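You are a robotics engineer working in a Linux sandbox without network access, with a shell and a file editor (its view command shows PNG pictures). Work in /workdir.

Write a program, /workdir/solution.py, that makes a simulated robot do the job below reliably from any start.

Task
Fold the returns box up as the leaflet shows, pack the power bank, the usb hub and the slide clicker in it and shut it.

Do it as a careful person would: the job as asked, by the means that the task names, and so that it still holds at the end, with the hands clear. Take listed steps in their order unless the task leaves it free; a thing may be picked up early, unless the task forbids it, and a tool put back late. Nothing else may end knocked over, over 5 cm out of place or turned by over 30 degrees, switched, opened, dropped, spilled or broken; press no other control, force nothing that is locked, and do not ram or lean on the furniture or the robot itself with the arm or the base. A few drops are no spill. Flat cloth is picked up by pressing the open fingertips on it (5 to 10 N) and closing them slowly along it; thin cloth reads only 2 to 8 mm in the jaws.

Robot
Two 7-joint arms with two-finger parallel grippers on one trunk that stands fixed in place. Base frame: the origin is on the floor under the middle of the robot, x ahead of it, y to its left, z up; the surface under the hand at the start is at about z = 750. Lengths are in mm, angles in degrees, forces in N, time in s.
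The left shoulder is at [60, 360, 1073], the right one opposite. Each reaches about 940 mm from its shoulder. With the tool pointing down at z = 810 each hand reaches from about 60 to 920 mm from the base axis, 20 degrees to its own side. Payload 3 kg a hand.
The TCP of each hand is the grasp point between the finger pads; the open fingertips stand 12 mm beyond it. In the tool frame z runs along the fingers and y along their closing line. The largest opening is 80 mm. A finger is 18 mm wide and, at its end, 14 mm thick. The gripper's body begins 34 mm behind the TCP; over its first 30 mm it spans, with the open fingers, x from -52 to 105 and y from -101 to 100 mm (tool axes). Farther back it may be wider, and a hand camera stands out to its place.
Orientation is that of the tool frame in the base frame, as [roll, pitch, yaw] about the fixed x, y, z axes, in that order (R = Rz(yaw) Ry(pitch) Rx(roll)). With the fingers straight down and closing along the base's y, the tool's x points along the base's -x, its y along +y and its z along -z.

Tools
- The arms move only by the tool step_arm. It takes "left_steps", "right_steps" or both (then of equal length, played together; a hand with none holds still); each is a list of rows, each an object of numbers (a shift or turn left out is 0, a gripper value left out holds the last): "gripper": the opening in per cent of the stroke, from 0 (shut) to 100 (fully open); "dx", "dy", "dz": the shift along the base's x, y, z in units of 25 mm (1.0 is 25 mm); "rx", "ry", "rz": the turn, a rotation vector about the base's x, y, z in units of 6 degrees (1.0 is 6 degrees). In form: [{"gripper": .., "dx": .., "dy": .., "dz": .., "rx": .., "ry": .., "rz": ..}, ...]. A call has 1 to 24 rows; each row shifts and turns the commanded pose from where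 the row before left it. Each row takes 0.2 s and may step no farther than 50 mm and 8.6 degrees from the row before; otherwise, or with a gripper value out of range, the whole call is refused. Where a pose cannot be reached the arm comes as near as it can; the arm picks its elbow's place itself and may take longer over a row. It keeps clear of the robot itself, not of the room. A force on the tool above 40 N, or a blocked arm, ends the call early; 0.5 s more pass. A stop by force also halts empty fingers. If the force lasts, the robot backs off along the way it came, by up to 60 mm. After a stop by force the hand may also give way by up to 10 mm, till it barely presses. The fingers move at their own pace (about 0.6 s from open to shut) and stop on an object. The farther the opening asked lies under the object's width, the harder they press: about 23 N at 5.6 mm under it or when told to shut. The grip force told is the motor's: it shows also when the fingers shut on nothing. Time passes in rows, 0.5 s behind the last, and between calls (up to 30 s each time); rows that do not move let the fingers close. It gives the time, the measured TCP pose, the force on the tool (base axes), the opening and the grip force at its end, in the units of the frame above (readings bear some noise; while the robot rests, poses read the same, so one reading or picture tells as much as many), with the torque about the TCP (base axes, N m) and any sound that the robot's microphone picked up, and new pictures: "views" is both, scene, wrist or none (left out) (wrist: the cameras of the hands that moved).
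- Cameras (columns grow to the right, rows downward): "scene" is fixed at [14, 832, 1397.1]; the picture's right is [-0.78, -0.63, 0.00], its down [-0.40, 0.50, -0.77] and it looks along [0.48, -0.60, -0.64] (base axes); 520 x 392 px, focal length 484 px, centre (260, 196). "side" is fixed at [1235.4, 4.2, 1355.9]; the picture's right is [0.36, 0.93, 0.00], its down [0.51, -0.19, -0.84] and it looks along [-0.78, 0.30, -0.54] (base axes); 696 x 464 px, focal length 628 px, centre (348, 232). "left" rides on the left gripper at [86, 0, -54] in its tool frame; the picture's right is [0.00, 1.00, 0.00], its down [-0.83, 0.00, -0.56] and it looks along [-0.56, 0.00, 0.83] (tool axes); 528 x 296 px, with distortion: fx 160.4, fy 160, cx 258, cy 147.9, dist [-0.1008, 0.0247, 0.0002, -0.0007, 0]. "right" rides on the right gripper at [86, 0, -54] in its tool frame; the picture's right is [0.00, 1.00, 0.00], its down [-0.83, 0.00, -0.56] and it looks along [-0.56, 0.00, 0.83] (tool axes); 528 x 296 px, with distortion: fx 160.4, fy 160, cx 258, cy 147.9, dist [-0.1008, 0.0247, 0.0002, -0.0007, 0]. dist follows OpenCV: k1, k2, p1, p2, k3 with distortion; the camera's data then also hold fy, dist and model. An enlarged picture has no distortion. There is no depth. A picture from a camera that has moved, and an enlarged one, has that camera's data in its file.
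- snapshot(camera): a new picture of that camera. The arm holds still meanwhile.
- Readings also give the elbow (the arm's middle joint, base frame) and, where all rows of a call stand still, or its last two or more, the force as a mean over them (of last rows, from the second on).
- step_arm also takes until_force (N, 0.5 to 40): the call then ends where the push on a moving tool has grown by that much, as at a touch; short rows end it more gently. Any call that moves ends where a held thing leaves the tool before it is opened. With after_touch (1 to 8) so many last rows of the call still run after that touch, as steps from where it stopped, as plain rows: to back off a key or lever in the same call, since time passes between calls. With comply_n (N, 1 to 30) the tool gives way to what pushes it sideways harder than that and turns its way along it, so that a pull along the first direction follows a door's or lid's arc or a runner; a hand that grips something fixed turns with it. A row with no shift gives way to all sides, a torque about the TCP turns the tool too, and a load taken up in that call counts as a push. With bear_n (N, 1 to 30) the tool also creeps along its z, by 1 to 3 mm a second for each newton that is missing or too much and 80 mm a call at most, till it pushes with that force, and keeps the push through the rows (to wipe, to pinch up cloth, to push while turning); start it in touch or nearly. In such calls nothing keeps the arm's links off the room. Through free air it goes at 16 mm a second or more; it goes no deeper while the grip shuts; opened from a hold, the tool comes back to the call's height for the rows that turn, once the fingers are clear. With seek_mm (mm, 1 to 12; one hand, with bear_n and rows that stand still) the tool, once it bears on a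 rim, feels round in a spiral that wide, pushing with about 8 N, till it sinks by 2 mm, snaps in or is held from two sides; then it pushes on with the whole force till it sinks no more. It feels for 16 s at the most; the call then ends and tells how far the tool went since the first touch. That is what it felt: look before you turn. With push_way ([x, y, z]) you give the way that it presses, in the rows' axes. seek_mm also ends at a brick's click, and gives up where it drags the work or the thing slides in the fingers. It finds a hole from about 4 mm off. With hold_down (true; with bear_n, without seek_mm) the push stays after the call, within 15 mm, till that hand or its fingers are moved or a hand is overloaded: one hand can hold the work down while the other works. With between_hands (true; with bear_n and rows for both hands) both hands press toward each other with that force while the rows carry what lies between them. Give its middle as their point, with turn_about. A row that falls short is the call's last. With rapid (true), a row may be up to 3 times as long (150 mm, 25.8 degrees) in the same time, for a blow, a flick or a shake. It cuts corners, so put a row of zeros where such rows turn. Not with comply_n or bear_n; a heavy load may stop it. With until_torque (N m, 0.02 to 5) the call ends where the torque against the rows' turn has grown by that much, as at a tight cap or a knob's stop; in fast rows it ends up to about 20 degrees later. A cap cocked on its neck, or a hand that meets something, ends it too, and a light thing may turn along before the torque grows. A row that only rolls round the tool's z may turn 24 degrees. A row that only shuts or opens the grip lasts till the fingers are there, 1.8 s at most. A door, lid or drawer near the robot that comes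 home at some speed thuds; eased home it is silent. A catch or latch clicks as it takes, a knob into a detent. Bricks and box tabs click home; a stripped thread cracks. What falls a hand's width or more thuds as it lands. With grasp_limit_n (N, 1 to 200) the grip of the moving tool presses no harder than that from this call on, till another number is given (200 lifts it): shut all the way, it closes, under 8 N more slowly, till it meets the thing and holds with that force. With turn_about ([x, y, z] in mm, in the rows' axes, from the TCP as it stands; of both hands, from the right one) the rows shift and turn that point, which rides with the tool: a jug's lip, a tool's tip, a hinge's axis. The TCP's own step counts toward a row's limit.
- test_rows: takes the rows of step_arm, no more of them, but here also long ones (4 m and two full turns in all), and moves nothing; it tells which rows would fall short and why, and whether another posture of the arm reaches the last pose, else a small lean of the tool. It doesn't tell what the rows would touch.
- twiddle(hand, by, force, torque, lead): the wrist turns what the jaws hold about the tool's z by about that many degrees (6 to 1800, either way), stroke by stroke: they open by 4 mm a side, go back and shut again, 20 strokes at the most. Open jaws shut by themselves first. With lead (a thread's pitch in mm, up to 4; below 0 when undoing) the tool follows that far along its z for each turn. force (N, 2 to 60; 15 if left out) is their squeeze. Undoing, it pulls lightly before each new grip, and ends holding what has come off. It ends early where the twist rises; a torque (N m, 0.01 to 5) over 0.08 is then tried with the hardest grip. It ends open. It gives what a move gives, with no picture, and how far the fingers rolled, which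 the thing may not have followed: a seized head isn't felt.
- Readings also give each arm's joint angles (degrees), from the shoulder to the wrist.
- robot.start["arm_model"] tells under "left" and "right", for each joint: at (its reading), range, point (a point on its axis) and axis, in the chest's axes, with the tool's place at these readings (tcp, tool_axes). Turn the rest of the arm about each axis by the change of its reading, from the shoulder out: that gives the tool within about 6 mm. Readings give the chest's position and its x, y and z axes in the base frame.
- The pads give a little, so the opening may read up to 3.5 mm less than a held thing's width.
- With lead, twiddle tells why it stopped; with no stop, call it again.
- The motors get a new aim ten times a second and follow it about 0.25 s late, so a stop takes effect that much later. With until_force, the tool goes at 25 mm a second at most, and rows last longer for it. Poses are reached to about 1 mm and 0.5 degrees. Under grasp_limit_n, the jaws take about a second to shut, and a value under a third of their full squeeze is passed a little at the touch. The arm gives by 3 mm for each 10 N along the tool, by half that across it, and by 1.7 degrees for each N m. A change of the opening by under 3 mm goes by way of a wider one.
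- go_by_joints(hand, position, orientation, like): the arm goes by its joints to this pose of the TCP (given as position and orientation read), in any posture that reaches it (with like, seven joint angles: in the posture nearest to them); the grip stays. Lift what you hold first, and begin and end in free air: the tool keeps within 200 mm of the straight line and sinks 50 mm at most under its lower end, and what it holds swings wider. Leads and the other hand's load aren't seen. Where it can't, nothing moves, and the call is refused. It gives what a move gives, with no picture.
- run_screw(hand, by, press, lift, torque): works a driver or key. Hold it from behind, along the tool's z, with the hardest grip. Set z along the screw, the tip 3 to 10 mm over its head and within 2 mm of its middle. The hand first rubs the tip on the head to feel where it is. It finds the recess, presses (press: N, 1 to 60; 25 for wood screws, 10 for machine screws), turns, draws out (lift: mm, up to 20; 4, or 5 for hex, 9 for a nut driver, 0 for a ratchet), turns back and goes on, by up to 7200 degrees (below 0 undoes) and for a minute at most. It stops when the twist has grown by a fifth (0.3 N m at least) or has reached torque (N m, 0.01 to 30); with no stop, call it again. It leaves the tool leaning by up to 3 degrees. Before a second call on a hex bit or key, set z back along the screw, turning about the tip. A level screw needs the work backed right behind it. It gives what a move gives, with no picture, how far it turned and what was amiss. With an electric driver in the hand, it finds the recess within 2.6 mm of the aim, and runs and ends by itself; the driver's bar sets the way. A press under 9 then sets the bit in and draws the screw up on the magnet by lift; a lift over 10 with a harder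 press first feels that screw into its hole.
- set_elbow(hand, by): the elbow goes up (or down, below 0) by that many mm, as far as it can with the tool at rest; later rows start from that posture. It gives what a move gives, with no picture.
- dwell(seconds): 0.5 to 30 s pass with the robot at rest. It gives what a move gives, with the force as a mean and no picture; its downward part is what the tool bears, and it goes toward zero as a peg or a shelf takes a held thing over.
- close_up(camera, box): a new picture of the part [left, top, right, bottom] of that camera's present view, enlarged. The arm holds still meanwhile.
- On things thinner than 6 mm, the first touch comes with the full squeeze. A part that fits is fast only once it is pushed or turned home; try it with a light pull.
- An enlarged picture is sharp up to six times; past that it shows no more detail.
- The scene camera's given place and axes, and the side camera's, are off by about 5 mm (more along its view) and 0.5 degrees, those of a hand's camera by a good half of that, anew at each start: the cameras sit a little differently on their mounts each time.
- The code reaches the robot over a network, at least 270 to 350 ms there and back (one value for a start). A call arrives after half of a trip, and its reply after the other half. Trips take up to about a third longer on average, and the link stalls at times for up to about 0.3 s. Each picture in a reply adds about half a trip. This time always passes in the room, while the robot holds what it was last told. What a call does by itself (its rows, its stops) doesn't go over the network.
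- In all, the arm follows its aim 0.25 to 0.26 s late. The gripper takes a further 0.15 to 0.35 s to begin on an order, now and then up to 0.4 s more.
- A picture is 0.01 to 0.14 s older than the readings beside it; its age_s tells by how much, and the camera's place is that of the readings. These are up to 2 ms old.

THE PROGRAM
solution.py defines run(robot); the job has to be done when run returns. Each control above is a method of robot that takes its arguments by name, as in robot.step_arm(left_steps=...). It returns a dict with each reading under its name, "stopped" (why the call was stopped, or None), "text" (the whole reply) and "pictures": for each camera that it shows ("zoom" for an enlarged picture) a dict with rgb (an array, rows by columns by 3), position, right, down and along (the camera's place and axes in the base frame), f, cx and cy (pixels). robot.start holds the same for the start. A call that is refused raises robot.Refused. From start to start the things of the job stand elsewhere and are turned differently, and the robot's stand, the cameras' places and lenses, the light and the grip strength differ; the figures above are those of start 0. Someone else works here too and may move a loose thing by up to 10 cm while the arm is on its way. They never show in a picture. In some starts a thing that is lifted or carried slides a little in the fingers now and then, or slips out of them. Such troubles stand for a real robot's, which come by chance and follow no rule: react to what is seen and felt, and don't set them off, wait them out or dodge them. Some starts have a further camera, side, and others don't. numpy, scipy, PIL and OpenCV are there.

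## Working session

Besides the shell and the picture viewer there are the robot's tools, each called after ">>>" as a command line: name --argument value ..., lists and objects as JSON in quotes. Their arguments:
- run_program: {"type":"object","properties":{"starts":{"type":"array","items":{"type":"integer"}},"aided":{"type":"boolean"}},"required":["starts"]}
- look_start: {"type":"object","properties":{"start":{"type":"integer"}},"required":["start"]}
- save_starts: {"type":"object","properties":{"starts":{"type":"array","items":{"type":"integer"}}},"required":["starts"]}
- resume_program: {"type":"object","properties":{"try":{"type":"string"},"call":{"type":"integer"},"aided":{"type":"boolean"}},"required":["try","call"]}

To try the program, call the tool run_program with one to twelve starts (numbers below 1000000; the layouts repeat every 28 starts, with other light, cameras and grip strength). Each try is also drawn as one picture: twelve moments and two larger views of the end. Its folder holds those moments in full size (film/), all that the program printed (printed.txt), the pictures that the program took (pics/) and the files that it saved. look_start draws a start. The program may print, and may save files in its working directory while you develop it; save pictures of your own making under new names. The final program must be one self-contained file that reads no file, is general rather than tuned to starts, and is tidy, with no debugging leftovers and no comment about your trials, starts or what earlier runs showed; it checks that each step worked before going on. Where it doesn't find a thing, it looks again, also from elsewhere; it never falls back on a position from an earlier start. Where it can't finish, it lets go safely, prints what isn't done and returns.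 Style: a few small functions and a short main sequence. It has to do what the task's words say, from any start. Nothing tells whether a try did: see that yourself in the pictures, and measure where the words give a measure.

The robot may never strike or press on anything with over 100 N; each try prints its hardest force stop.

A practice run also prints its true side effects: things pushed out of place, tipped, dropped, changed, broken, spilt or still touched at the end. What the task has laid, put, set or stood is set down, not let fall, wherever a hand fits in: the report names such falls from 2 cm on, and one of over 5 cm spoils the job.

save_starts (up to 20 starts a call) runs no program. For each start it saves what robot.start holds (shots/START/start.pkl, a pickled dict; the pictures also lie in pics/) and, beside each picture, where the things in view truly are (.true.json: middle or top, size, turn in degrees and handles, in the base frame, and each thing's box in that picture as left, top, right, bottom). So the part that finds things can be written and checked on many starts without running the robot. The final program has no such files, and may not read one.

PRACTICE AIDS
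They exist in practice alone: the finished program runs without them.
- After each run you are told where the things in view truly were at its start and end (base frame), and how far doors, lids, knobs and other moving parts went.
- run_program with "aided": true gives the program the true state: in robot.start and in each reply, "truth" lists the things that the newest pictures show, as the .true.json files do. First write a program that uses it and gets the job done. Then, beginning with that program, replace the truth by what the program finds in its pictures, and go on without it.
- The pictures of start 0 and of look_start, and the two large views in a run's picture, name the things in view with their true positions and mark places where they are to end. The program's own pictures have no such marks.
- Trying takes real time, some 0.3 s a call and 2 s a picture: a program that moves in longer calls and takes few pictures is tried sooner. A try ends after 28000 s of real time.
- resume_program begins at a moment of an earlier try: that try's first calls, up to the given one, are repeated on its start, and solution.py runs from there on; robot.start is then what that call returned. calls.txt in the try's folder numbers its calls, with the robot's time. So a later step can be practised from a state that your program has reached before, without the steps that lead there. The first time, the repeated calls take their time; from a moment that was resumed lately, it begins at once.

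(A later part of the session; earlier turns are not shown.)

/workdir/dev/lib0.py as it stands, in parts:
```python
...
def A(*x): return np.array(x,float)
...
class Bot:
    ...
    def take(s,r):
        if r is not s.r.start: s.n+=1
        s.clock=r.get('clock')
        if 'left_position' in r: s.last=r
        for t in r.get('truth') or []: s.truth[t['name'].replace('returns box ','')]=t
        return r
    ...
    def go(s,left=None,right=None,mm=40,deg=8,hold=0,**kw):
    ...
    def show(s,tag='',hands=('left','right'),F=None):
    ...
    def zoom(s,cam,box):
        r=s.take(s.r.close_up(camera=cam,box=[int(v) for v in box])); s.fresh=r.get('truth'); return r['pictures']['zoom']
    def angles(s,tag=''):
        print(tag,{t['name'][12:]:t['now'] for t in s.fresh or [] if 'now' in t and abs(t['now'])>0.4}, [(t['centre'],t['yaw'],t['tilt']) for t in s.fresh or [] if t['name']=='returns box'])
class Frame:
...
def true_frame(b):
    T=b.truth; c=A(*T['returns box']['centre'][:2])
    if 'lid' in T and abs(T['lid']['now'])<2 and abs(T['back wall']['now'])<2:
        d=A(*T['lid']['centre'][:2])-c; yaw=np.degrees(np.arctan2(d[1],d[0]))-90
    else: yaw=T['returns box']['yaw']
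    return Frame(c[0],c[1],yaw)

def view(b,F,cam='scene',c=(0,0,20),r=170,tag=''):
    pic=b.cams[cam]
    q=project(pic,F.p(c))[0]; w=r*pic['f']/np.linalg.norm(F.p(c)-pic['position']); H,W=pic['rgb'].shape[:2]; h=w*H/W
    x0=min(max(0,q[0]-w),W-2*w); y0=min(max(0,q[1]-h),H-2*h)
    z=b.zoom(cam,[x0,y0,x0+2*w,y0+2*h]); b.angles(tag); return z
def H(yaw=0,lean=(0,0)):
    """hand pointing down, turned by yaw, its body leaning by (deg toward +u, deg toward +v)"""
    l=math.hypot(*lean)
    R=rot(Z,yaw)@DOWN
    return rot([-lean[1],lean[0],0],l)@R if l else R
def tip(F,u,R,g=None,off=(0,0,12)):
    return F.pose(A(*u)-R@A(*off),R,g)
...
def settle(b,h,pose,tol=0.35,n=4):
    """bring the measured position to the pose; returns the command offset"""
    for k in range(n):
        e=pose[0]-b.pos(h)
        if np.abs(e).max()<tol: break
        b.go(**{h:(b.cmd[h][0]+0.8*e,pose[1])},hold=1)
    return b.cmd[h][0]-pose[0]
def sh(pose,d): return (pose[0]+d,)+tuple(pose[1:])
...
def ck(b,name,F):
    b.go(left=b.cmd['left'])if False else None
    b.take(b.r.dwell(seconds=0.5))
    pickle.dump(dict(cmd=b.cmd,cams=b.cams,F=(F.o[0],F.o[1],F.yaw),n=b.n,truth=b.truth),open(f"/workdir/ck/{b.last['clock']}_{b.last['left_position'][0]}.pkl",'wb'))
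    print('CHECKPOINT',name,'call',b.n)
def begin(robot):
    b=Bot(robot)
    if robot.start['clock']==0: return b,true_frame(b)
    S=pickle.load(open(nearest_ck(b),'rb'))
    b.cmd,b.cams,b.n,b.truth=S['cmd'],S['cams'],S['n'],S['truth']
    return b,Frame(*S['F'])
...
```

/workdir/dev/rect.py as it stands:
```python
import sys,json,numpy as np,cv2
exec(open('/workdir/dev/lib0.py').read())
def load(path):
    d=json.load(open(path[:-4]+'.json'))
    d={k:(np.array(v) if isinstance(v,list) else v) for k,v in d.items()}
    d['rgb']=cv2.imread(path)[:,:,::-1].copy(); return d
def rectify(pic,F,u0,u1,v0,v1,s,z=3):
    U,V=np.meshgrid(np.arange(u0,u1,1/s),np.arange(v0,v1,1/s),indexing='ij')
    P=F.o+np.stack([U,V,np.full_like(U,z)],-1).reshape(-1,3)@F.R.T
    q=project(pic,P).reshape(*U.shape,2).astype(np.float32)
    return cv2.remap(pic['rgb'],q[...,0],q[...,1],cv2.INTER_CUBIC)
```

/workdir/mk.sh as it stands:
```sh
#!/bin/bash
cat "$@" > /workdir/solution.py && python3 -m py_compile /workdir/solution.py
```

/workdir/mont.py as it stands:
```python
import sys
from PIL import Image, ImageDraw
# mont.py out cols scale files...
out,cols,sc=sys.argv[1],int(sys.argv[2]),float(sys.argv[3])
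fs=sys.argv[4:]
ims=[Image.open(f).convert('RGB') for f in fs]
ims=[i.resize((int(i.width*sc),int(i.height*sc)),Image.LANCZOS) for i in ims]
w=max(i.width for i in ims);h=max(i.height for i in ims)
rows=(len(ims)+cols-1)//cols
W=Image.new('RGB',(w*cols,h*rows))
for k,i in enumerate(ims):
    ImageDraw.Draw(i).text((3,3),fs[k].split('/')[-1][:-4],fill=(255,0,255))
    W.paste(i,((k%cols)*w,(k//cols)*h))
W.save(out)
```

>>> resume_program --try "011_start3" --call 7 --aided true

```text
start 3: the program ran to its end; ended at 50 s after 21 calls; force stops 1, the hardest at 40 N; side effects: returns box is still touched; picture: runs/015_start3/film.png
truly, at the start (base frame, mm): returns box middle [518.0, 137.0, 751.0], turned -8.0 degrees; power bank middle [324.0, -186.0, 760.0], turned -174.0 degrees; returns box inside top [518.0, 139.0, 753.0], turned -8.0 degrees; usb hub middle [484.0, -183.0, 759.0], turned 43.0 degrees; slide clicker middle [394.0, -232.0, 760.0], turned -12.0 degrees; returns box back wall middle [533.0, 239.0, 751.0], turned to -0.0 degrees (shut 90.0, open 0.0); returns box right back ear middle [658.0, 220.0, 751.0], turned to 0.0 degrees (shut 90.0, open 0.0); returns box lid middle [547.0, 335.0, 751.0], turned to 0.0 degrees (shut 90.0, open 0.0); returns box right side middle [644.0, 119.0, 751.0], turned to 0.0 degrees (shut 90.0, open 0.0); returns box left back ear middle [407.0, 257.0, 751.0], turned to 0.0 degrees (shut 90.0, open 0.0); returns box right lid wing middle [663.0, 321.0, 751.0], turned to 0.0 degrees (shut 90.0, open 0.0); returns box inner wall middle [495.0, -20.0, 751.0], turned to -0.0 degrees (shut 90.0, open 0.0); returns box left side middle [392.0, 156.0, 751.0], turned to 0.0 degrees (shut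 90.0, open 0.0); returns box left lid wing middle [432.0, 355.0, 751.0], turned to 0.0 degrees (shut 90.0, open 0.0); returns box front wall middle [503.0, 36.0, 751.0], turned to -0.0 degrees (shut 90.0, open 0.0); leaflet middle [844.0, 226.0, 883.0], turned -109.0 degrees
truly, at the end (base frame, mm): returns box middle [524.0, 140.0, 751.0], turned -9.0 degrees; power bank middle [324.0, -186.0, 760.0], turned -174.0 degrees; returns box inside top [524.0, 142.0, 753.0], turned -9.0 degrees; usb hub middle [484.0, -183.0, 759.0], turned 43.0 degrees; slide clicker middle [394.0, -232.0, 760.0], turned -12.0 degrees; returns box left side middle [398.0, 159.0, 752.0], turned to 0.0 degrees (shut 90.0, open 0.0); returns box front wall middle [508.0, 39.0, 752.0], turned to 0.0 degrees (shut 90.0, open 0.0); returns box wall top middle [504.0, 11.0, 752.0], turned to -0.0 degrees (shut 90.0, open 0.0); returns box left back ear middle [413.0, 260.0, 752.0], turned to 0.0 degrees (shut 90.0, open 0.0); returns box inner wall middle [500.0, -17.0, 752.0], turned to -0.0 degrees (shut 90.0, open 0.0); returns box right front ear middle [634.0, 20.0, 752.0], turned to 0.0 degrees (shut 90.0, open 0.0); returns box right side middle [649.0, 121.0, 752.0], turned to 0.0 degrees (shut 90.0, open 0.0); returns box left front ear middle [383.0, 58.0, 752.0], turned to 0.0 degrees (shut 90.0, open 0.0); returns box back wall middle [539.0, 242.0, 751.0], turned to 0.0 degrees (shut 90.0, open 0.0); returns box left lid wing middle [439.0, 358.0, 752.0], turned to 0.0 degrees (shut 90.0, open 0.0); returns box right back ear middle [664.0, 222.0, 752.0], turned to 0.0 degrees (shut 90.0, open 0.0)
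truly, parts that move: returns box back wall turns from 90 (shut) to 0 (open) degrees: -0 at the start, -0 to -0 on the way, 0 at the end; returns box right back ear turns from 90 (shut) to 0 (open) degrees: 0 at the start, 0 to 0 on the way, 0 at the end; returns box lid turns from 90 (shut) to 0 (open) degrees: 0 at the start, 0 to 0 on the way, 0 at the end; returns box right side turns from 90 (shut) to 0 (open) degrees: 0 at the start, 0 to 0 on the way, 0 at the end; returns box left back ear turns from 90 (shut) to 0 (open) degrees: 0 at the start, 0 to 0 on the way, 0 at the end; returns box right lid wing turns from 90 (shut) to 0 (open) degrees: 0 at the start, 0 to 0 on the way, 0 at the end; returns box inner wall turns from 90 (shut) to 0 (open) degrees: -0 at the start, -0 to -0 on the way, -0 at the end; returns box left side turns from 90 (shut) to 0 (open) degrees: 0 at the start, 0 to 0 on the way, 0 at the end
resume /workdir/ck/13.6_357.2.pkl 13.2 357.3
STOPPED stopped in row 7 (right hand): the force on the tool passed its limit at 40 N (the readings are from after the stop); the commanded pose is now the measured one []
up 17.4 l p[-158.8   25.3   13. ] e[0. 0. 0.] f[ 0.8 -0.6  0.5] o39.9 g0.0 | r p[ 32.5 -57.8  17.2] e[2.3 1.6 0.3] f[0.8 0.1 1. ] o40.0 g0.0 
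 {} [([523.0, 140.0, 751.0], -9.0, 0)]
 {} [([523.0, 140.0, 751.0], -9.0, 0)]
up 21.9 l p[-137.1   25.1   39.7] e[ 0.5  0.1 -0.2] f[-0.5  0.3 -0.1] o39.9 g0.1 | r p[ 32.5 -58.   17.2] e[2.3 1.4 0.3] f[0.4 0.4 0.9] o40.0 g0.1 
 {} [([523.0, 140.0, 752.0], -9.0, 0)]
CHECKPOINT sixty call 13
in 26.4 l p[-128.6   25.1   38.4] e[-0.3  0.1 -0.7] f[-0.6 -0.2  0.1] o39.9 g0.0 | r p[ 32.6 -57.9  17.2] e[2.4 1.6 0.3] f[0.1 0.  1. ] o40.0 g0.5 
 {} [([523.0, 140.0, 752.0], -9.0, 0)]
out 29.4 l p[-164.    25.    29.5] e[-0.8 -0.   0.4] f[-0.4  0.6 -0.6] o39.9 g0.0 | r p[ 32.5 -57.9  17.2] e[2.3 1.5 0.3] f[-0.2 -0.5  0.9] o40.0 g0.1 
 {} [([524.0, 140.0, 752.0], -9.0, 0)]
in 35.3 l p[-118.2   25.6   38.8] e[-2.   0.6 -0.3] f[ 1.  -0.9 -1.3] o39.9 g0.0 | r p[ 32.7 -57.8  17.1] e[2.5 1.7 0.2] f[0.5 0.6 2.8] o39.6 g0.1 
 {} [([524.0, 140.0, 751.0], -9.0, 0)]
out 38.6 l p[-163.8   25.2   30.2] e[-0.5  0.2  1.1] f[-0.2  0.3  0.1] o39.9 g0.1 | r p[ 32.6 -57.8  17.1] e[2.4 1.7 0.2] f[ 0.5 -0.9  2.6] o39.6 g0.0 
 {} [([524.0, 140.0, 751.0], -9.0, 0)]
in 45.0 l p[-106.    26.2   38. ] e[-0.8  1.2 -1.1] f[-0.   0.2 -0.2] o39.9 g0.0 | r p[ 32.5 -57.8  17.1] e[2.3 1.6 0.2] f[0.1 0.4 2.3] o40.0 g0.0 
 {} [([524.0, 140.0, 751.0], -9.0, 0)]
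out 48.5 l p[-163.8   26.8   28.8] e[-0.6  1.8 -0.3] f[ 0.4 -0.   0.9] o39.9 g0.2 | r p[ 32.5 -57.8  17.1] e[2.3 1.6 0.2] f[-0.6 -0.6  3.1] o40.0 g0.1 
 {} [([524.0, 140.0, 751.0], -9.0, 0)]
```

```bash
cd /workdir && cat > dev/e4.py <<'E'
def run(robot):
    b,F=begin(robot)
    def P(s,a,inter,drop,lean=0,z0=0.6):
        R=H(0,(s*lean,0)); t=math.radians(a)
        return tip(F,(s*(101.6+51.4*math.cos(t)-inter),0,z0+51.4*math.sin(t)-drop),R,40,off=(9*s,0,12))
    def both(L,**kw): b.go(left=[P(1,*x) for x in L],right=[P(-1,*x) for x in L],**kw)
    b.go(left=P(1,0,-6,-150))
    both([(0,-6,-150),(0,-6,-6)],hold=1)
    both([(0,-6,-1)],mm=1,hold=1); b.show('low',F=F)
    ol=settle(b,'left',P(1,0,-6,0),n=2);orr=settle(b,'right',P(-1,0,-6,0),n=2); b.show('low',F=F)
    ck(b,'low',F)
    def both(L,**kw): b.go(left=[sh(P(1,*x),ol) for x in L],right=[sh(P(-1,*x),orr) for x in L],**kw)
    both([(0,k,0) for k in(-4,-2,0,1,2,3,4)],hold=2); b.show('squeeze',F=F)
    both([(a,4,0) for a in(2,4,7,10,14,18)],hold=2); b.show('18',F=F); view(b,F,r=200)
    both([(22,4,.5),(26,4,1),(30,4,1.5),(35,4,2),(40,4,3)],hold=2); b.show('40',F=F); view(b,F,r=200)
    both([(45,3,4),(50,3,5),(55,2,7),(60,2,10)],hold=2); b.show('60',F=F); view(b,F,r=200)
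    ck(b,'60',F)
    for a in(75,90):
        both([(a,0,15)],mm=4,hold=5); b.show(f'{a}',F=F); view(b,F,r=200)
        both([(30,0,10)],mm=6,hold=2); b.show('out',F=F); view(b,F,r=200)
E
./mk.sh dev/lib0.py dev/e4.py
```

```text
(no output)
```

>>> run_program --starts '[9]' --aided true

```text
start 9: the program ran to its end; ended at 39 s after 23 calls; force stops 1, the hardest at 40 N; side effects: returns box right side is still touched; returns box left side is still touched; picture: runs/016_start9/film.png
truly, at the start (base frame, mm): returns box middle [448.0, 176.0, 751.0], turned 24.0 degrees; power bank middle [367.0, -133.0, 760.0], turned 86.0 degrees; returns box inside top [447.0, 177.0, 753.0], turned 24.0 degrees; usb hub middle [468.0, -219.0, 759.0], turned -77.0 degrees; slide clicker middle [584.0, -98.0, 760.0], turned -168.0 degrees; returns box right side middle [564.0, 228.0, 751.0], turned to 0.0 degrees (shut 90.0, open 0.0); returns box right back ear middle [521.0, 321.0, 751.0], turned to 0.0 degrees (shut 90.0, open 0.0); returns box back wall middle [406.0, 269.0, 751.0], turned to -0.0 degrees (shut 90.0, open 0.0); returns box right front ear middle [606.0, 135.0, 751.0], turned to -0.0 degrees (shut 90.0, open 0.0); returns box front wall middle [490.0, 83.0, 751.0], turned to -0.0 degrees (shut 90.0, open 0.0); returns box right lid wing middle [470.0, 408.0, 751.0], turned to 0.0 degrees (shut 90.0, open 0.0); returns box inner wall middle [514.0, 31.0, 751.0], turned to -0.0 degrees (shut 90.0, open 0.0); returns box wall top middle [502.0, 56.0, 751.0], turned to -0.0 degrees (shut 90.0, open 0.0); returns box lid middle [365.0, 357.0, 751.0], turned to -0.0 degrees (shut 90.0, open 0.0); returns box left side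 middle [332.0, 123.0, 751.0], turned to 0.0 degrees (shut 90.0, open 0.0); returns box left front ear middle [375.0, 30.0, 751.0], turned to -0.0 degrees (shut 90.0, open 0.0)
truly, at the end (base frame, mm): returns box middle [446.0, 174.0, 751.0], turned 24.0 degrees; power bank middle [367.0, -133.0, 760.0], turned 86.0 degrees; returns box inside top [446.0, 176.0, 753.0], turned 24.0 degrees; usb hub middle [468.0, -219.0, 759.0], turned -77.0 degrees; slide clicker middle [584.0, -98.0, 760.0], turned -168.0 degrees; returns box left side middle [331.0, 123.0, 758.0], turned to 14.3 degrees (shut 90.0, open 0.0); returns box right side middle [562.0, 226.0, 758.0], turned to 15.2 degrees (shut 90.0, open 0.0); returns box right back ear middle [520.0, 319.0, 758.0], turned to 0.0 degrees (shut 90.0, open 0.0); returns box left back ear middle [290.0, 216.0, 758.0], turned to 0.0 degrees (shut 90.0, open 0.0); returns box left front ear middle [373.0, 29.0, 758.0], turned to 0.0 degrees (shut 90.0, open 0.0); returns box right front ear middle [603.0, 132.0, 758.0], turned to 0.0 degrees (shut 90.0, open 0.0); returns box front wall middle [488.0, 81.0, 752.0], turned to 0.1 degrees (shut 90.0, open 0.0); returns box back wall middle [405.0, 268.0, 751.0], turned to 0.0 degrees (shut 90.0, open 0.0); returns box wall top middle [500.0, 55.0, 752.0], turned to -0.0 degrees (shut 90.0, open 0.0); returns box right lid wing middle [470.0, 407.0, 752.0], turned to 0.0 degrees (shut 90.0, open 0.0); returns box left lid wing middle [257.0, 311.0, 752.0], turned to 1.4 degrees (shut 90.0, open 0.0)
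truly, parts that move: returns box right side turns from 90 (shut) to 0 (open) degrees: 0 at the start, 0 to 54.9 on the way, 15.2 at the end; returns box right back ear turns from 90 (shut) to 0 (open) degrees: 0 at the start, 0 to 0 on the way, 0 at the end; returns box back wall turns from 90 (shut) to 0 (open) degrees: -0 at the start, -1 to 0.2 on the way, 0 at the end; returns box right front ear turns from 90 (shut) to 0 (open) degrees: -0 at the start, -0 to -0 on the way, 0 at the end; returns box front wall turns from 90 (shut) to 0 (open) degrees: -0 at the start, -0 to 0.2 on the way, 0.1 at the end; returns box right lid wing turns from 90 (shut) to 0 (open) degrees: 0 at the start, 0 to 0 on the way, 0 at the end; returns box inner wall turns from 90 (shut) to 0 (open) degrees: -0 at the start, -0 to -0 on the way, -0 at the end; returns box wall top turns from 90 (shut) to 0 (open) degrees: -0 at the start, -0 to -0 on the way, -0 at the end
low 7.9 l p[168.4  -0.4  14.9] e[ 0.4 -0.4  1.3] f[-0.4 -0.4  0.1] o39.9 g0.1 | r p[-167.6    1.1   14.4] e[0.4 1.1 0.8] f[ 0.4  0.7 -0.4] o40.1 g0.1 
low 11.6 l p[168.   -0.4  12.3] e[ 0.3 -0.7  0.5] f[0.8 0.2 1.2] o39.9 g0.0 | r p[-168.3    0.1   12.5] e[0.5 1.  1.1] f[-0.   0.2 -0.6] o40.1 g0.1 
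CHECKPOINT low call 7
squeeze 15.7 l p[161.2   0.8  12.5] e[3.5 0.5 0.7] f[ 6.9  0.6 -0.5] o39.9 g0.1 | r p[-160.9   -0.9   12.3] e[-2.2 -0.1  0.9] f[-8.1 -0.5  1.9] o40.1 g0.1 
18 18.1 l p[160.8   1.4  30.4] e[5.6 1.1 2.8] f[14.1  0.  -0.4] o39.9 g0.0 | r p[-161.2   -1.2   26.2] e[-4.9 -0.4 -1. ] f[-14.3  -0.8  -0.2] o40.1 g0.1 
 {'back wall': -1.0} [([448.0, 176.0, 767.0], 25.0, 1)]
40 20.9 l p[149.6   0.   45.8] e[ 3.9 -0.3  4. ] f[11.1  1.2  4.8] o39.9 g0.2 | r p[-151.8   -0.8   42.8] e[-5.1  0.1  1.4] f[-15.   -1.6   6. ] o40.1 g0.0 
 {'left side': 36.4, 'right side': 39.6, 'left lid wing': 1.4} [([448.0, 176.0, 751.0], 25.0, 0)]
60 23.5 l p[140.5  -0.2  55.1] e[ 6.5 -0.5  8.8] f[14.8  1.5 14.1] o39.9 g0.2 | r p[-141.8   -0.3   52.6] e[-6.8  0.5  6.7] f[-22.1  -5.4  20.8] o40.1 g0.0 
 {'left side': 51.6, 'right side': 54.8, 'left lid wing': 1.4} [([449.0, 176.0, 751.0], 24.0, 0)]
CHECKPOINT 60 call 15
STOPPED stopped in row 4 (right hand): the force on the tool passed its limit at 40 N (the readings are from after the stop); the commanded pose is now the measured one []
75 27.0 l p[135.4  -0.4  56.9] e[0. 0. 0.] f[ 0.2 -0.6  0.6] o39.9 g0.1 | r p[-129.1   -0.4   58.1] e[0. 0. 0.] f[ 1.4  0.1 -1.1] o40.1 g0.0 
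 {'right side': 28.8, 'left side': 30.6, 'left lid wing': 1.4} [([449.0, 176.0, 751.0], 24.0, 0)]
out 30.1 l p[155.5  -0.4  28.2] e[ 0.6 -0.8  0.7] f[ 1.  -0.1  0.9] o39.9 g0.1 | r p[-157.    -0.6   29.9] e[-1.1  0.2  2.8] f[-0.4 -0.1  0.7] o40.1 g0.0 
 {'right side': 14.7, 'left side': 16.6, 'left lid wing': 1.4} [([448.0, 175.0, 751.0], 24.0, 0)]
90 35.1 l p[111.4   0.5  49.4] e[1.1 0.2 1.2] f[ 0.4  0.4 -0.1] o39.9 g0.0 | r p[-112.1   -0.6   49.3] e[-0.7  0.2  1.5] f[ 0.3 -0.1 -0.1] o40.1 g0.1 
 {'left side': 22.5, 'right side': 21.4} [([449.0, 176.0, 751.0], 24.0, 0)]
out 38.8 l p[155.4   1.   28.6] e[0.5 0.7 1.1] f[ 0.1 -0.8  1.7] o39.9 g0.0 | r p[-156.1    0.5   27.8] e[-0.2  1.4  0.7] f[-0.2  0.5  0.8] o40.1 g0.0 
 {'left side': 14.3, 'right side': 15.2, 'left lid wing': 1.4} [([446.0, 174.0, 751.0], 24.0, 0)]
```

```bash
cd /workdir && cat > dev/e4.py <<'E'
def run(robot):
    b,F=begin(robot)
    def P(s,a,inter,r=51.4,dz=0,z0=0.6):
        R=H(0); t=math.radians(a)
        return tip(F,(s*(101.6+r*math.cos(t)-inter),0,z0+r*math.sin(t)+dz),R,None,off=(9*s,0,12))
    def Q(s,u,z): return tip(F,(s*u,0,z),H(0),None,off=(9*s,0,12))
    ol=b.cmd['left'][0]-P(1,0,-6)[0]; orr=b.cmd['right'][0]-P(-1,0,-6)[0]
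    def both(L,**kw): b.go(left=[sh(P(1,*x),ol) for x in L],right=[sh(P(-1,*x),orr) for x in L],**kw)
    def bq(L,**kw): b.go(left=[Q(1,*x) for x in L],right=[Q(-1,*x) for x in L],**kw)
    both([(0,k) for k in(-4,-2,0,2,4,5)]+[(2,5),(4,5),(7,5),(10,5),(14,5),(18,5),(22,5),(26,4.5),(30,4),(35,3.5),(40,3),(45,2.5),(50,2),(55,1.5),(60,1)],hold=2); b.show('60',F=F); view(b,F,r=200)
    bq([(165,46)],mm=8);view(b,F,r=200,tag='released')
    bq([(165,6)],mm=10)
    ck(b,'second',F)
    for a in(90,110):
        bq([(150,6),(144,8),(138,14),(130,21),(120,27),(110,30),(103.1+(30/math.tan(math.radians(a))),30)],mm=5,hold=6); b.show(f'{a}',F=F); view(b,F,r=200)
        bq([(165,30)],mm=8); view(b,F,r=200,tag='released')
        bq([(165,6)],mm=10)
    b.take(robot.dwell(seconds=20));view(b,F,r=200,tag='20s')
    ck(b,'third',F)
    for a,t in((135,0),(135,15),(160,0)):
        s=math.radians(a)
        b.go(right=Q(-1,165,30),left=Q(1,170,30))
        b.go(right=[Q(-1,100,35),Q(-1,101.6+1.5+40*math.cos(s),3+40*math.sin(s))],mm=6,hold=6); b.show(f'{a}',F=F); 
        if t: b.take(robot.dwell(seconds=t))
        view(b,F,r=200)
        b.go(right=[Q(-1,100,38),Q(-1,165,38)],mm=8); view(b,F,r=200,tag='released')
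E
./mk.sh dev/lib0.py dev/e4.py
```

```text
(no output)
```

>>> resume_program --try "016_start9" --call 7 --aided true

```text
start 9: the program ran to its end; ended at 118 s after 37 calls; force stops 1, the hardest at 40 N; side effects: none; picture: runs/017_start9/film.png
truly, at the start (base frame, mm): returns box middle [448.0, 176.0, 751.0], turned 24.0 degrees; power bank middle [367.0, -133.0, 760.0], turned 86.0 degrees; returns box inside top [447.0, 177.0, 753.0], turned 24.0 degrees; usb hub middle [468.0, -219.0, 759.0], turned -77.0 degrees; slide clicker middle [584.0, -98.0, 760.0], turned -168.0 degrees; returns box right side middle [564.0, 228.0, 751.0], turned to 0.0 degrees (shut 90.0, open 0.0); returns box right back ear middle [521.0, 321.0, 751.0], turned to 0.0 degrees (shut 90.0, open 0.0); returns box back wall middle [406.0, 269.0, 751.0], turned to -0.0 degrees (shut 90.0, open 0.0); returns box right front ear middle [606.0, 135.0, 751.0], turned to -0.0 degrees (shut 90.0, open 0.0); returns box front wall middle [490.0, 83.0, 751.0], turned to -0.0 degrees (shut 90.0, open 0.0); returns box right lid wing middle [470.0, 408.0, 751.0], turned to 0.0 degrees (shut 90.0, open 0.0); returns box inner wall middle [514.0, 31.0, 751.0], turned to -0.0 degrees (shut 90.0, open 0.0); returns box wall top middle [502.0, 56.0, 751.0], turned to -0.0 degrees (shut 90.0, open 0.0); returns box lid middle [365.0, 357.0, 751.0], turned to -0.0 degrees (shut 90.0, open 0.0); returns box left side middle [332.0, 123.0, 751.0], turned to 0.0 degrees (shut 90.0, open 0.0); returns box left front ear middle [375.0, 30.0, 751.0], turned to -0.0 degrees (shut 90.0, open 0.0)
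truly, at the end (base frame, mm): returns box middle [448.0, 176.0, 751.0], turned 24.0 degrees; power bank middle [367.0, -133.0, 760.0], turned 86.0 degrees; returns box inside top [447.0, 177.0, 753.0], turned 24.0 degrees; usb hub middle [468.0, -219.0, 759.0], turned -77.0 degrees; slide clicker middle [584.0, -98.0, 760.0], turned -168.0 degrees; returns box right side middle [564.0, 228.0, 751.0], turned to 0.0 degrees (shut 90.0, open 0.0); returns box left side middle [332.0, 123.0, 751.0], turned to 0.0 degrees (shut 90.0, open 0.0); returns box left back ear middle [290.0, 216.0, 751.0], turned to 0.0 degrees (shut 90.0, open 0.0); returns box right back ear middle [521.0, 321.0, 751.0], turned to 0.0 degrees (shut 90.0, open 0.0); returns box right front ear middle [606.0, 135.0, 751.0], turned to -0.0 degrees (shut 90.0, open 0.0); returns box left front ear middle [375.0, 30.0, 751.0], turned to -0.0 degrees (shut 90.0, open 0.0); returns box back wall middle [406.0, 269.0, 751.0], turned to -0.0 degrees (shut 90.0, open 0.0); returns box front wall middle [490.0, 83.0, 751.0], turned to -0.0 degrees (shut 90.0, open 0.0); returns box left lid wing middle [258.0, 312.0, 751.0], turned to 0.0 degrees (shut 90.0, open 0.0); returns box right lid wing middle [470.0, 408.0, 751.0], turned to 0.0 degrees (shut 90.0, open 0.0); returns box wall top middle [502.0, 56.0, 751.0], turned to -0.0 degrees (shut 90.0, open 0.0)
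truly, parts that move: returns box right side turns from 90 (shut) to 0 (open) degrees: 0 at the start, 0 to 0 on the way, 0 at the end; returns box right back ear turns from 90 (shut) to 0 (open) degrees: 0 at the start, 0 to 0 on the way, 0 at the end; returns box back wall turns from 90 (shut) to 0 (open) degrees: -0 at the start, -0 to -0 on the way, -0 at the end; returns box right front ear turns from 90 (shut) to 0 (open) degrees: -0 at the start, -0 to -0 on the way, -0 at the end; returns box front wall turns from 90 (shut) to 0 (open) degrees: -0 at the start, -0 to -0 on the way, -0 at the end; returns box right lid wing turns from 90 (shut) to 0 (open) degrees: 0 at the start, 0 to 0 on the way, 0 at the end; returns box inner wall turns from 90 (shut) to 0 (open) degrees: -0 at the start, -0 to -0 on the way, -0 at the end; returns box wall top turns from 90 (shut) to 0 (open) degrees: -0 at the start, -0 to -0 on the way, -0 at the end
resume /workdir/ck/13.0_600.9.pkl 12.6 600.6
STOPPED stopped in row 4 (right hand): the force on the tool passed its limit at 40 N (the readings are from after the stop); the commanded pose is now the measured one []
60 14.3 l p[163.4   0.1  12.4] e[0. 0. 0.] f[-0.9 -0.6  0.4] o40.1 g0.0 | r p[-163.8    0.1   12.4] e[0. 0. 0.] f[-0.3  0.1  1.1] o40.1 g0.0 
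 {} [([448.0, 176.0, 751.0], 24.0, 0)]
released {} [([448.0, 176.0, 751.0], 24.0, 0)]
CHECKPOINT second call 13
90 27.2 l p[113.2  -0.5  42. ] e[ 1.1 -0.5  0. ] f[0.1 0.  0.5] o40.1 g0.1 | r p[-112.1    0.8   41.8] e[ 0.   0.8 -0.2] f[-0.2 -0.1  0.3] o40.1 g0.1 
 {} [([448.0, 176.0, 751.0], 24.0, 0)]
released {} [([448.0, 176.0, 751.0], 24.0, 0)]
110 40.1 l p[101.5  -2.   41.7] e[ 0.3 -2.  -0.3] f[0.  0.3 0.3] o40.1 g0.0 | r p[-101.1    0.6   41.4] e[ 0.   0.6 -0.6] f[1.4 0.  0.5] o40.1 g0.1 
 {} [([448.0, 176.0, 751.0], 24.0, 0)]
released {} [([448.0, 176.0, 751.0], 24.0, 0)]
20s {} [([448.0, 176.0, 751.0], 24.0, 0)]
CHECKPOINT third call 28
135 74.7 l p[180.1  -0.9  42.1] e[ 1.1 -0.9  0.1] f[ 0.4 -0.3  0.1] o40.1 g0.0 | r p[-83.6   0.7  42.9] e[ 0.2  0.7 -0.4] f[ 0.6 -0.3  0.3] o40.1 g0.2 
 {} [([448.0, 176.0, 751.0], 24.0, 0)]
released {} [([448.0, 176.0, 751.0], 24.0, 0)]
135 85.5 l p[180.1  -0.9  42.1] e[ 1.1 -0.9  0.1] f[-0.3  1.1 -0.3] o40.1 g0.1 | r p[-83.1   1.5  43.4] e[0.8 1.5 0.1] f[0.6 0.1 0.4] o40.1 g0.0 
 {} [([448.0, 176.0, 751.0], 24.0, 0)]
released {} [([448.0, 176.0, 751.0], 24.0, 0)]
160 112.7 l p[180.1  -0.9  42.1] e[ 1.1 -0.9  0.1] f[-0.1  0.2 -0.1] o40.1 g0.0 | r p[-73.    3.8  30.2] e[1.5 3.8 1.5] f[-0.2 -0.  -0.2] o40.1 g0.1 
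 {} [([448.0, 176.0, 751.0], 24.0, 0)]
released {} [([448.0, 176.0, 751.0], 24.0, 0)]
```

```bash
cd /workdir && sed -i "s/ol=b.cmd\['left'\]\[0\]-P(1,0,-6)\[0\]; orr=b.cmd\['right'\]\[0\]-P(-1,0,-6)\[0\]/ol=orr=0.3*Z/" dev/e4.py && ./mk.sh dev/lib0.py dev/e4.py
```

```text
(no output)
```

>>> resume_program --try "016_start9" --call 7 --aided true

```text
start 9: the program ran to its end; ended at 121 s after 37 calls; force stops 0; side effects: returns box right side is still touched; picture: runs/018_start9/film.png
truly, at the start (base frame, mm): returns box middle [448.0, 176.0, 751.0], turned 24.0 degrees; power bank middle [367.0, -133.0, 760.0], turned 86.0 degrees; returns box inside top [447.0, 177.0, 753.0], turned 24.0 degrees; usb hub middle [468.0, -219.0, 759.0], turned -77.0 degrees; slide clicker middle [584.0, -98.0, 760.0], turned -168.0 degrees; returns box right side middle [564.0, 228.0, 751.0], turned to 0.0 degrees (shut 90.0, open 0.0); returns box right back ear middle [521.0, 321.0, 751.0], turned to 0.0 degrees (shut 90.0, open 0.0); returns box back wall middle [406.0, 269.0, 751.0], turned to -0.0 degrees (shut 90.0, open 0.0); returns box right front ear middle [606.0, 135.0, 751.0], turned to -0.0 degrees (shut 90.0, open 0.0); returns box front wall middle [490.0, 83.0, 751.0], turned to -0.0 degrees (shut 90.0, open 0.0); returns box right lid wing middle [470.0, 408.0, 751.0], turned to 0.0 degrees (shut 90.0, open 0.0); returns box inner wall middle [514.0, 31.0, 751.0], turned to -0.0 degrees (shut 90.0, open 0.0); returns box wall top middle [502.0, 56.0, 751.0], turned to -0.0 degrees (shut 90.0, open 0.0); returns box lid middle [365.0, 357.0, 751.0], turned to -0.0 degrees (shut 90.0, open 0.0); returns box left side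 middle [332.0, 123.0, 751.0], turned to 0.0 degrees (shut 90.0, open 0.0); returns box left front ear middle [375.0, 30.0, 751.0], turned to -0.0 degrees (shut 90.0, open 0.0)
truly, at the end (base frame, mm): returns box middle [486.0, 197.0, 752.0], turned 24.0 degrees; power bank middle [367.0, -133.0, 760.0], turned 86.0 degrees; returns box inside top [486.0, 198.0, 753.0], turned 24.0 degrees; usb hub middle [468.0, -219.0, 759.0], turned -77.0 degrees; slide clicker middle [584.0, -98.0, 760.0], turned -168.0 degrees; returns box right side middle [590.0, 243.0, 774.0], turned to 61.8 degrees (shut 90.0, open 0.0); returns box left side middle [381.0, 150.0, 773.0], turned to 56.1 degrees (shut 90.0, open 0.0); returns box right front ear middle [632.0, 150.0, 774.0], turned to -0.0 degrees (shut 90.0, open 0.0); returns box right back ear middle [548.0, 336.0, 774.0], turned to -0.0 degrees (shut 90.0, open 0.0); returns box left front ear middle [423.0, 56.0, 773.0], turned to 0.0 degrees (shut 90.0, open 0.0); returns box left back ear middle [339.0, 242.0, 773.0], turned to 0.1 degrees (shut 90.0, open 0.0); returns box front wall middle [528.0, 104.0, 752.0], turned to 0.0 degrees (shut 90.0, open 0.0); returns box back wall middle [445.0, 290.0, 751.0], turned to -0.0 degrees (shut 90.0, open 0.0); returns box wall top middle [540.0, 77.0, 752.0], turned to -0.0 degrees (shut 90.0, open 0.0); returns box right lid wing middle [510.0, 429.0, 752.0], turned to 0.0 degrees (shut 90.0, open 0.0); returns box inner wall middle [552.0, 51.0, 752.0], turned to -0.0 degrees (shut 90.0, open 0.0)
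truly, parts that move: returns box right side turns from 90 (shut) to 0 (open) degrees: 0 at the start, 0 to 108.4 on the way, 61.8 at the end; returns box right back ear turns from 90 (shut) to 0 (open) degrees: 0 at the start, 0 to 0 on the way, -0 at the end; returns box back wall turns from 90 (shut) to 0 (open) degrees: -0 at the start, -0.1 to 0.1 on the way, -0 at the end; returns box right front ear turns from 90 (shut) to 0 (open) degrees: -0 at the start, -0 to -0 on the way, -0 at the end; returns box front wall turns from 90 (shut) to 0 (open) degrees: -0 at the start, -0 to 0.1 on the way, 0 at the end; returns box right lid wing turns from 90 (shut) to 0 (open) degrees: 0 at the start, 0 to 0 on the way, 0 at the end; returns box inner wall turns from 90 (shut) to 0 (open) degrees: -0 at the start, -0 to -0 on the way, -0 at the end; returns box wall top turns from 90 (shut) to 0 (open) degrees: -0 at the start, -0 to -0 on the way, -0 at the end
resume /workdir/ck/13.0_600.9.pkl 12.6 600.6
60 18.1 l p[135.8   1.   58.4] e[0.5 1.  1. ] f[-0.4 -0.7 -0.2] o40.1 g0.2 | r p[-135.3   -0.1   58.1] e[ 0.  -0.1  0.7] f[ 0.9  0.  -0.8] o40.1 g0.0 
 {'left side': 19.8, 'right side': 13.0, 'left lid wing': 0.5} [([448.0, 177.0, 752.0], 25.0, 0)]
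released {'left side': 19.8, 'right side': 13.0, 'left lid wing': 0.5} [([448.0, 177.0, 752.0], 25.0, 0)]
CHECKPOINT second call 13
90 30.9 l p[115.1  -1.3  46.9] e[ 3.  -1.3  4.9] f[ 2.7 -0.8  8.2] o40.1 g0.3 | r p[-112.2    1.9   46.9] e[-0.1  1.9  4.9] f[-5.2 -1.2 11.8] o40.1 g0.1 
 {'left side': 89.2, 'right side': 86.9, 'left lid wing': 0.5} [([447.0, 178.0, 751.0], 25.0, 0)]
released {'right side': 46.8, 'left side': 48.2, 'left lid wing': 0.5} [([447.0, 177.0, 752.0], 25.0, 0)]
110 43.8 l p[102.1  -1.   42.7] e[ 0.9 -1.   0.7] f[ 4.2 -0.2  0.3] o40.1 g0.2 | r p[-102.3    0.9   41.5] e[-1.1  0.9 -0.5] f[-4.6  0.2  0.5] o40.1 g0.2 
 {'left side': 109.6, 'right side': 108.4, 'left lid wing': 0.5} [([448.0, 176.0, 752.0], 25.0, 0)]
released {'left side': 60.1, 'right side': 59.4, 'left lid wing': 0.5} [([447.0, 176.0, 752.0], 25.0, 0)]
20s {'left side': 60.1, 'right side': 59.4, 'left lid wing': 0.5} [([447.0, 176.0, 752.0], 25.0, 0)]
CHECKPOINT third call 28
135 78.2 l p[179.7  -0.3  42.8] e[ 0.7 -0.3  0.8] f[1.4 0.1 0.2] o40.1 g0.6 | r p[-83.5   0.   44.6] e[0.3 0.  1.3] f[-1.2  0.9  1.7] o40.2 g0.6 
 {'left side': 73.6, 'right side': 61.8, 'left lid wing': 0.5} [([486.0, 197.0, 751.0], 26.0, 0)]
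released {'right side': 59.4, 'left side': 59.9, 'left lid wing': 0.5} [([484.0, 196.0, 752.0], 26.0, 0)]
135 89.3 l p[179.7  -0.3  42.9] e[ 0.7 -0.3  0.9] f[ 1.5 -0.3  1. ] o40.1 g0.0 | r p[-83.3   0.9  44.8] e[0.5 0.9 1.5] f[-1.3  0.1  0.7] o40.3 g0.4 
 {'left side': 74.2, 'right side': 60.7, 'left lid wing': 0.5} [([485.0, 197.0, 751.0], 26.0, 0)]
released {'right side': 59.4, 'left side': 60.0, 'left lid wing': 0.5} [([484.0, 196.0, 752.0], 26.0, 0)]
160 116.3 l p[180.5  -0.1  42.8] e[ 1.5 -0.1  0.8] f[ 3.7 -0.1  0.3] o40.1 g0.0 | r p[-74.1   4.8  32.9] e[0.4 4.8 4.2] f[-4.9  0.1  6.1] o39.9 g0.1 
 {'right side': 95.0, 'left side': 48.6, 'left lid wing': 0.5} [([511.0, 209.0, 752.0], 25.0, 0)]
released {'right side': 61.8, 'left side': 56.1, 'left lid wing': 0.5} [([486.0, 197.0, 752.0], 24.0, 0)]
```

```bash
cd /workdir
cat > dev/st.py <<'E'
# ---- stages (dev) ----
def yaw_of(h,R):
    zt=R[:,2]; ax=np.cross(zt,-Z); n=np.linalg.norm(ax)
    U=Rot.from_rotvec(ax/n*math.asin(min(1,n))).as_matrix()@R if n>1e-6 else R
    y=math.degrees(math.atan2(-U[1,0],-U[0,0]))
    lo=-260 if h=='left' else -100
    return (y-lo)%360+lo
def travel(b,zsafe=130,**to):
    ways={}
    for h,t in to.items():
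        p,R=b.cmd[h]; z=max(750+zsafe+12,0)
        a=A(p[0],p[1],max(p[2],z)); c=A(t[0][0],t[0][1],max(t[0][2],z))
        y0,y1=yaw_of(h,R),yaw_of(h,t[1]); g=t[2] if len(t)>2 else None
        ways[h]=[(a,R),((a+c)/2,H((y0+y1)/2),g),(c,t[1],g),t]
    return b.go(**ways,mm=35,hold=1)
def touch(b,h,F,u,R,g,depth):
    low=abs(R[2,0])*9
    travel(b,**{h:tip(F,(u[0],u[1],u[2]+low+6),R,g)})
    b.go(**{h:tip(F,(u[0],u[1],u[2]+low-depth),R,g)},mm=1.2,hold=2)
def drag(b,F,G):
    touch(b,'left',F,(0,60,3),H(0),80,2.5); b.show('drag touch',['left'],F=F)
    n=max(np.linalg.norm(G.o-F.o)/6,abs(G.yaw-F.yaw)/1.5)
    way=[]
    for t in np.linspace(0,1,int(n)+2)[1:]:
        o=F.o+(G.o-F.o)*t; way.append(tip(Frame(o[0],o[1],F.yaw+(G.yaw-F.yaw)*t),(0,60,.5),H(0)))
    b.go(left=way,hold=2); b.show('dragged',['left'],F=G)
    b.go(left=sh(b.cmd['left'],60*Z))
def pair(F,v,u,z,lean=0,g=None):
    """far hand (left) and near hand (right), inner tip corners at +-u"""
    return dict(left=tip(F,(u,v,z),H(-180,(lean,0)),g,off=(-9,0,12)),right=tip(F,(-u,v,z),H(0,(-lean,0)),g,off=(-9,0,12)))
def pairs(b,F,v,L,**kw):
    P=[pair(F,v,*x) for x in L]
    return b.go(left=[p['left'] for p in P],right=[p['right'] for p in P],**kw)
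def cs(a): return math.cos(math.radians(a)),math.sin(math.radians(a))
def fold_pair(b,F,v,hinge,L,g,top):
    E=hinge+L
    travel(b,**pair(F,v,E+8,8,g=g))
    pairs(b,F,v,[(E+8,2),(E+4,1.2)],mm=1.2,hold=1); b.show('low',F=F)
    way=[(E-k,1.1) for k in(-2,0,2,4,5)]
    for a,i in((2,5),(4,5),(7,5),(10,5),(14,5),(18,5),(22,5),(26,5),(30,5),(35,4.5),(40,4)):
        c,s=cs(a); way.append((hinge+L*c-i,1.1+L*s))
    pairs(b,F,v,way,hold=1); b.show('first',F=F); view(b,F,r=200,c=(0,v,20))
    pairs(b,F,v,[(E+8,way[-1][1]),(E+8,4)],mm=8); view(b,F,r=200,c=(0,v,20),tag='released')
    way=[(E+1,4)]
    for a in range(15,91,5):
        c,s=cs(a); way.append((hinge+L*c+1.5*s-2.5*c,max(4,1.5+L*s-8),0))
    r=L-8
    def out(a):
        c,s=cs(a); return (hinge+r*c+1.5*s,1.5+r*s-1.5*c,min(12,(a-90)*.3) if a>90 else 0)
    pairs(b,F,v,way,mm=6); b.show('90',F=F)
    for t in top:
        pairs(b,F,v,[out(a) for a in np.linspace(95,t,12)],hold=4); b.show(f'over{t}',F=F); view(b,F,r=200,c=(0,v,20))
        pairs(b,F,v,[out(a) for a in np.linspace(t,90,10)]+[(hinge+25,r)],mm=7); view(b,F,r=200,c=(0,v,20),tag='released')
def home(b,*hands):
    travel(b,**{h:(A(400,430 if h=='left' else -250,950),H(-60 if h=='left' else 60)) for h in hands})
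def fold_ear(b,F,h,s,e,top=153):
    R=H(-90 if h=='left' else 90); z=33
    def P(a,g=80,r=38):
        c,sn=cs(a); w=1.5+7*abs(c)+9*abs(sn)
        u=101.6-r*sn+w*c; v=73.2+r*c+w*sn
        return tip(F,(s*(u+7+g/2),e*v,z),R,g)
    start=P(0); start=sh(start,F.R@A(s*14,0,0))
    travel(b,zsafe=80,**{h:start})
    way=[P(a) for a in range(0,121,10)]
    l=45
    def Q(g): return tip(F,(s*(103.6-g/2),e*(73.2-l+9),z),R,g)
    ge=2+1.6+l*math.tan(math.radians(180-top))
    way+=[P(130,70),Q(56),Q(48),Q(40),Q(32),Q(ge)]
    b.go(**{h:way},hold=4); b.show('ear',[h],F=F); b.zoom(h,[130,60,400,210]); b.angles()
    b.go(**{h:[Q(40),Q(56),P(130,70),P(120),P(100),P(80),P(65)]},mm=12)
    b.go(**{h:sh(b.cmd[h],40*Z)},mm=12)
E
cat > dev/e5.py <<'E'
def run(robot):
    b,F=begin(robot)
    G=Frame(490,170,0)
    drag(b,F,G); view(b,G,r=300); F=true_frame(b); print(F.o,F.yaw)
    ck(b,'dragged',F)
    fold_pair(b,F,0,101.6,51.4,70,(145,158))
    home(b,'left','right'); view(b,F,r=200); F=true_frame(b); print(F.o,F.yaw)
    ck(b,'sides',F)
    touch(b,'left',F,(0,170,3),H(-90),80,4)
    for s in(1,-1):
        fold_ear(b,F,'right',s,-1); view(b,F,'side',r=200)
    home(b,'left','right')
    touch(b,'right',F,(0,-155,3),H(90),80,4)
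    for s in(1,-1):
        fold_ear(b,F,'left',s,1); view(b,F,r=200)
    home(b,'left','right');view(b,F,r=200);view(b,F,'side',r=200)
    ck(b,'ears',F)
E
./mk.sh dev/lib0.py dev/st.py dev/e5.py
```

```text
(no output)
```

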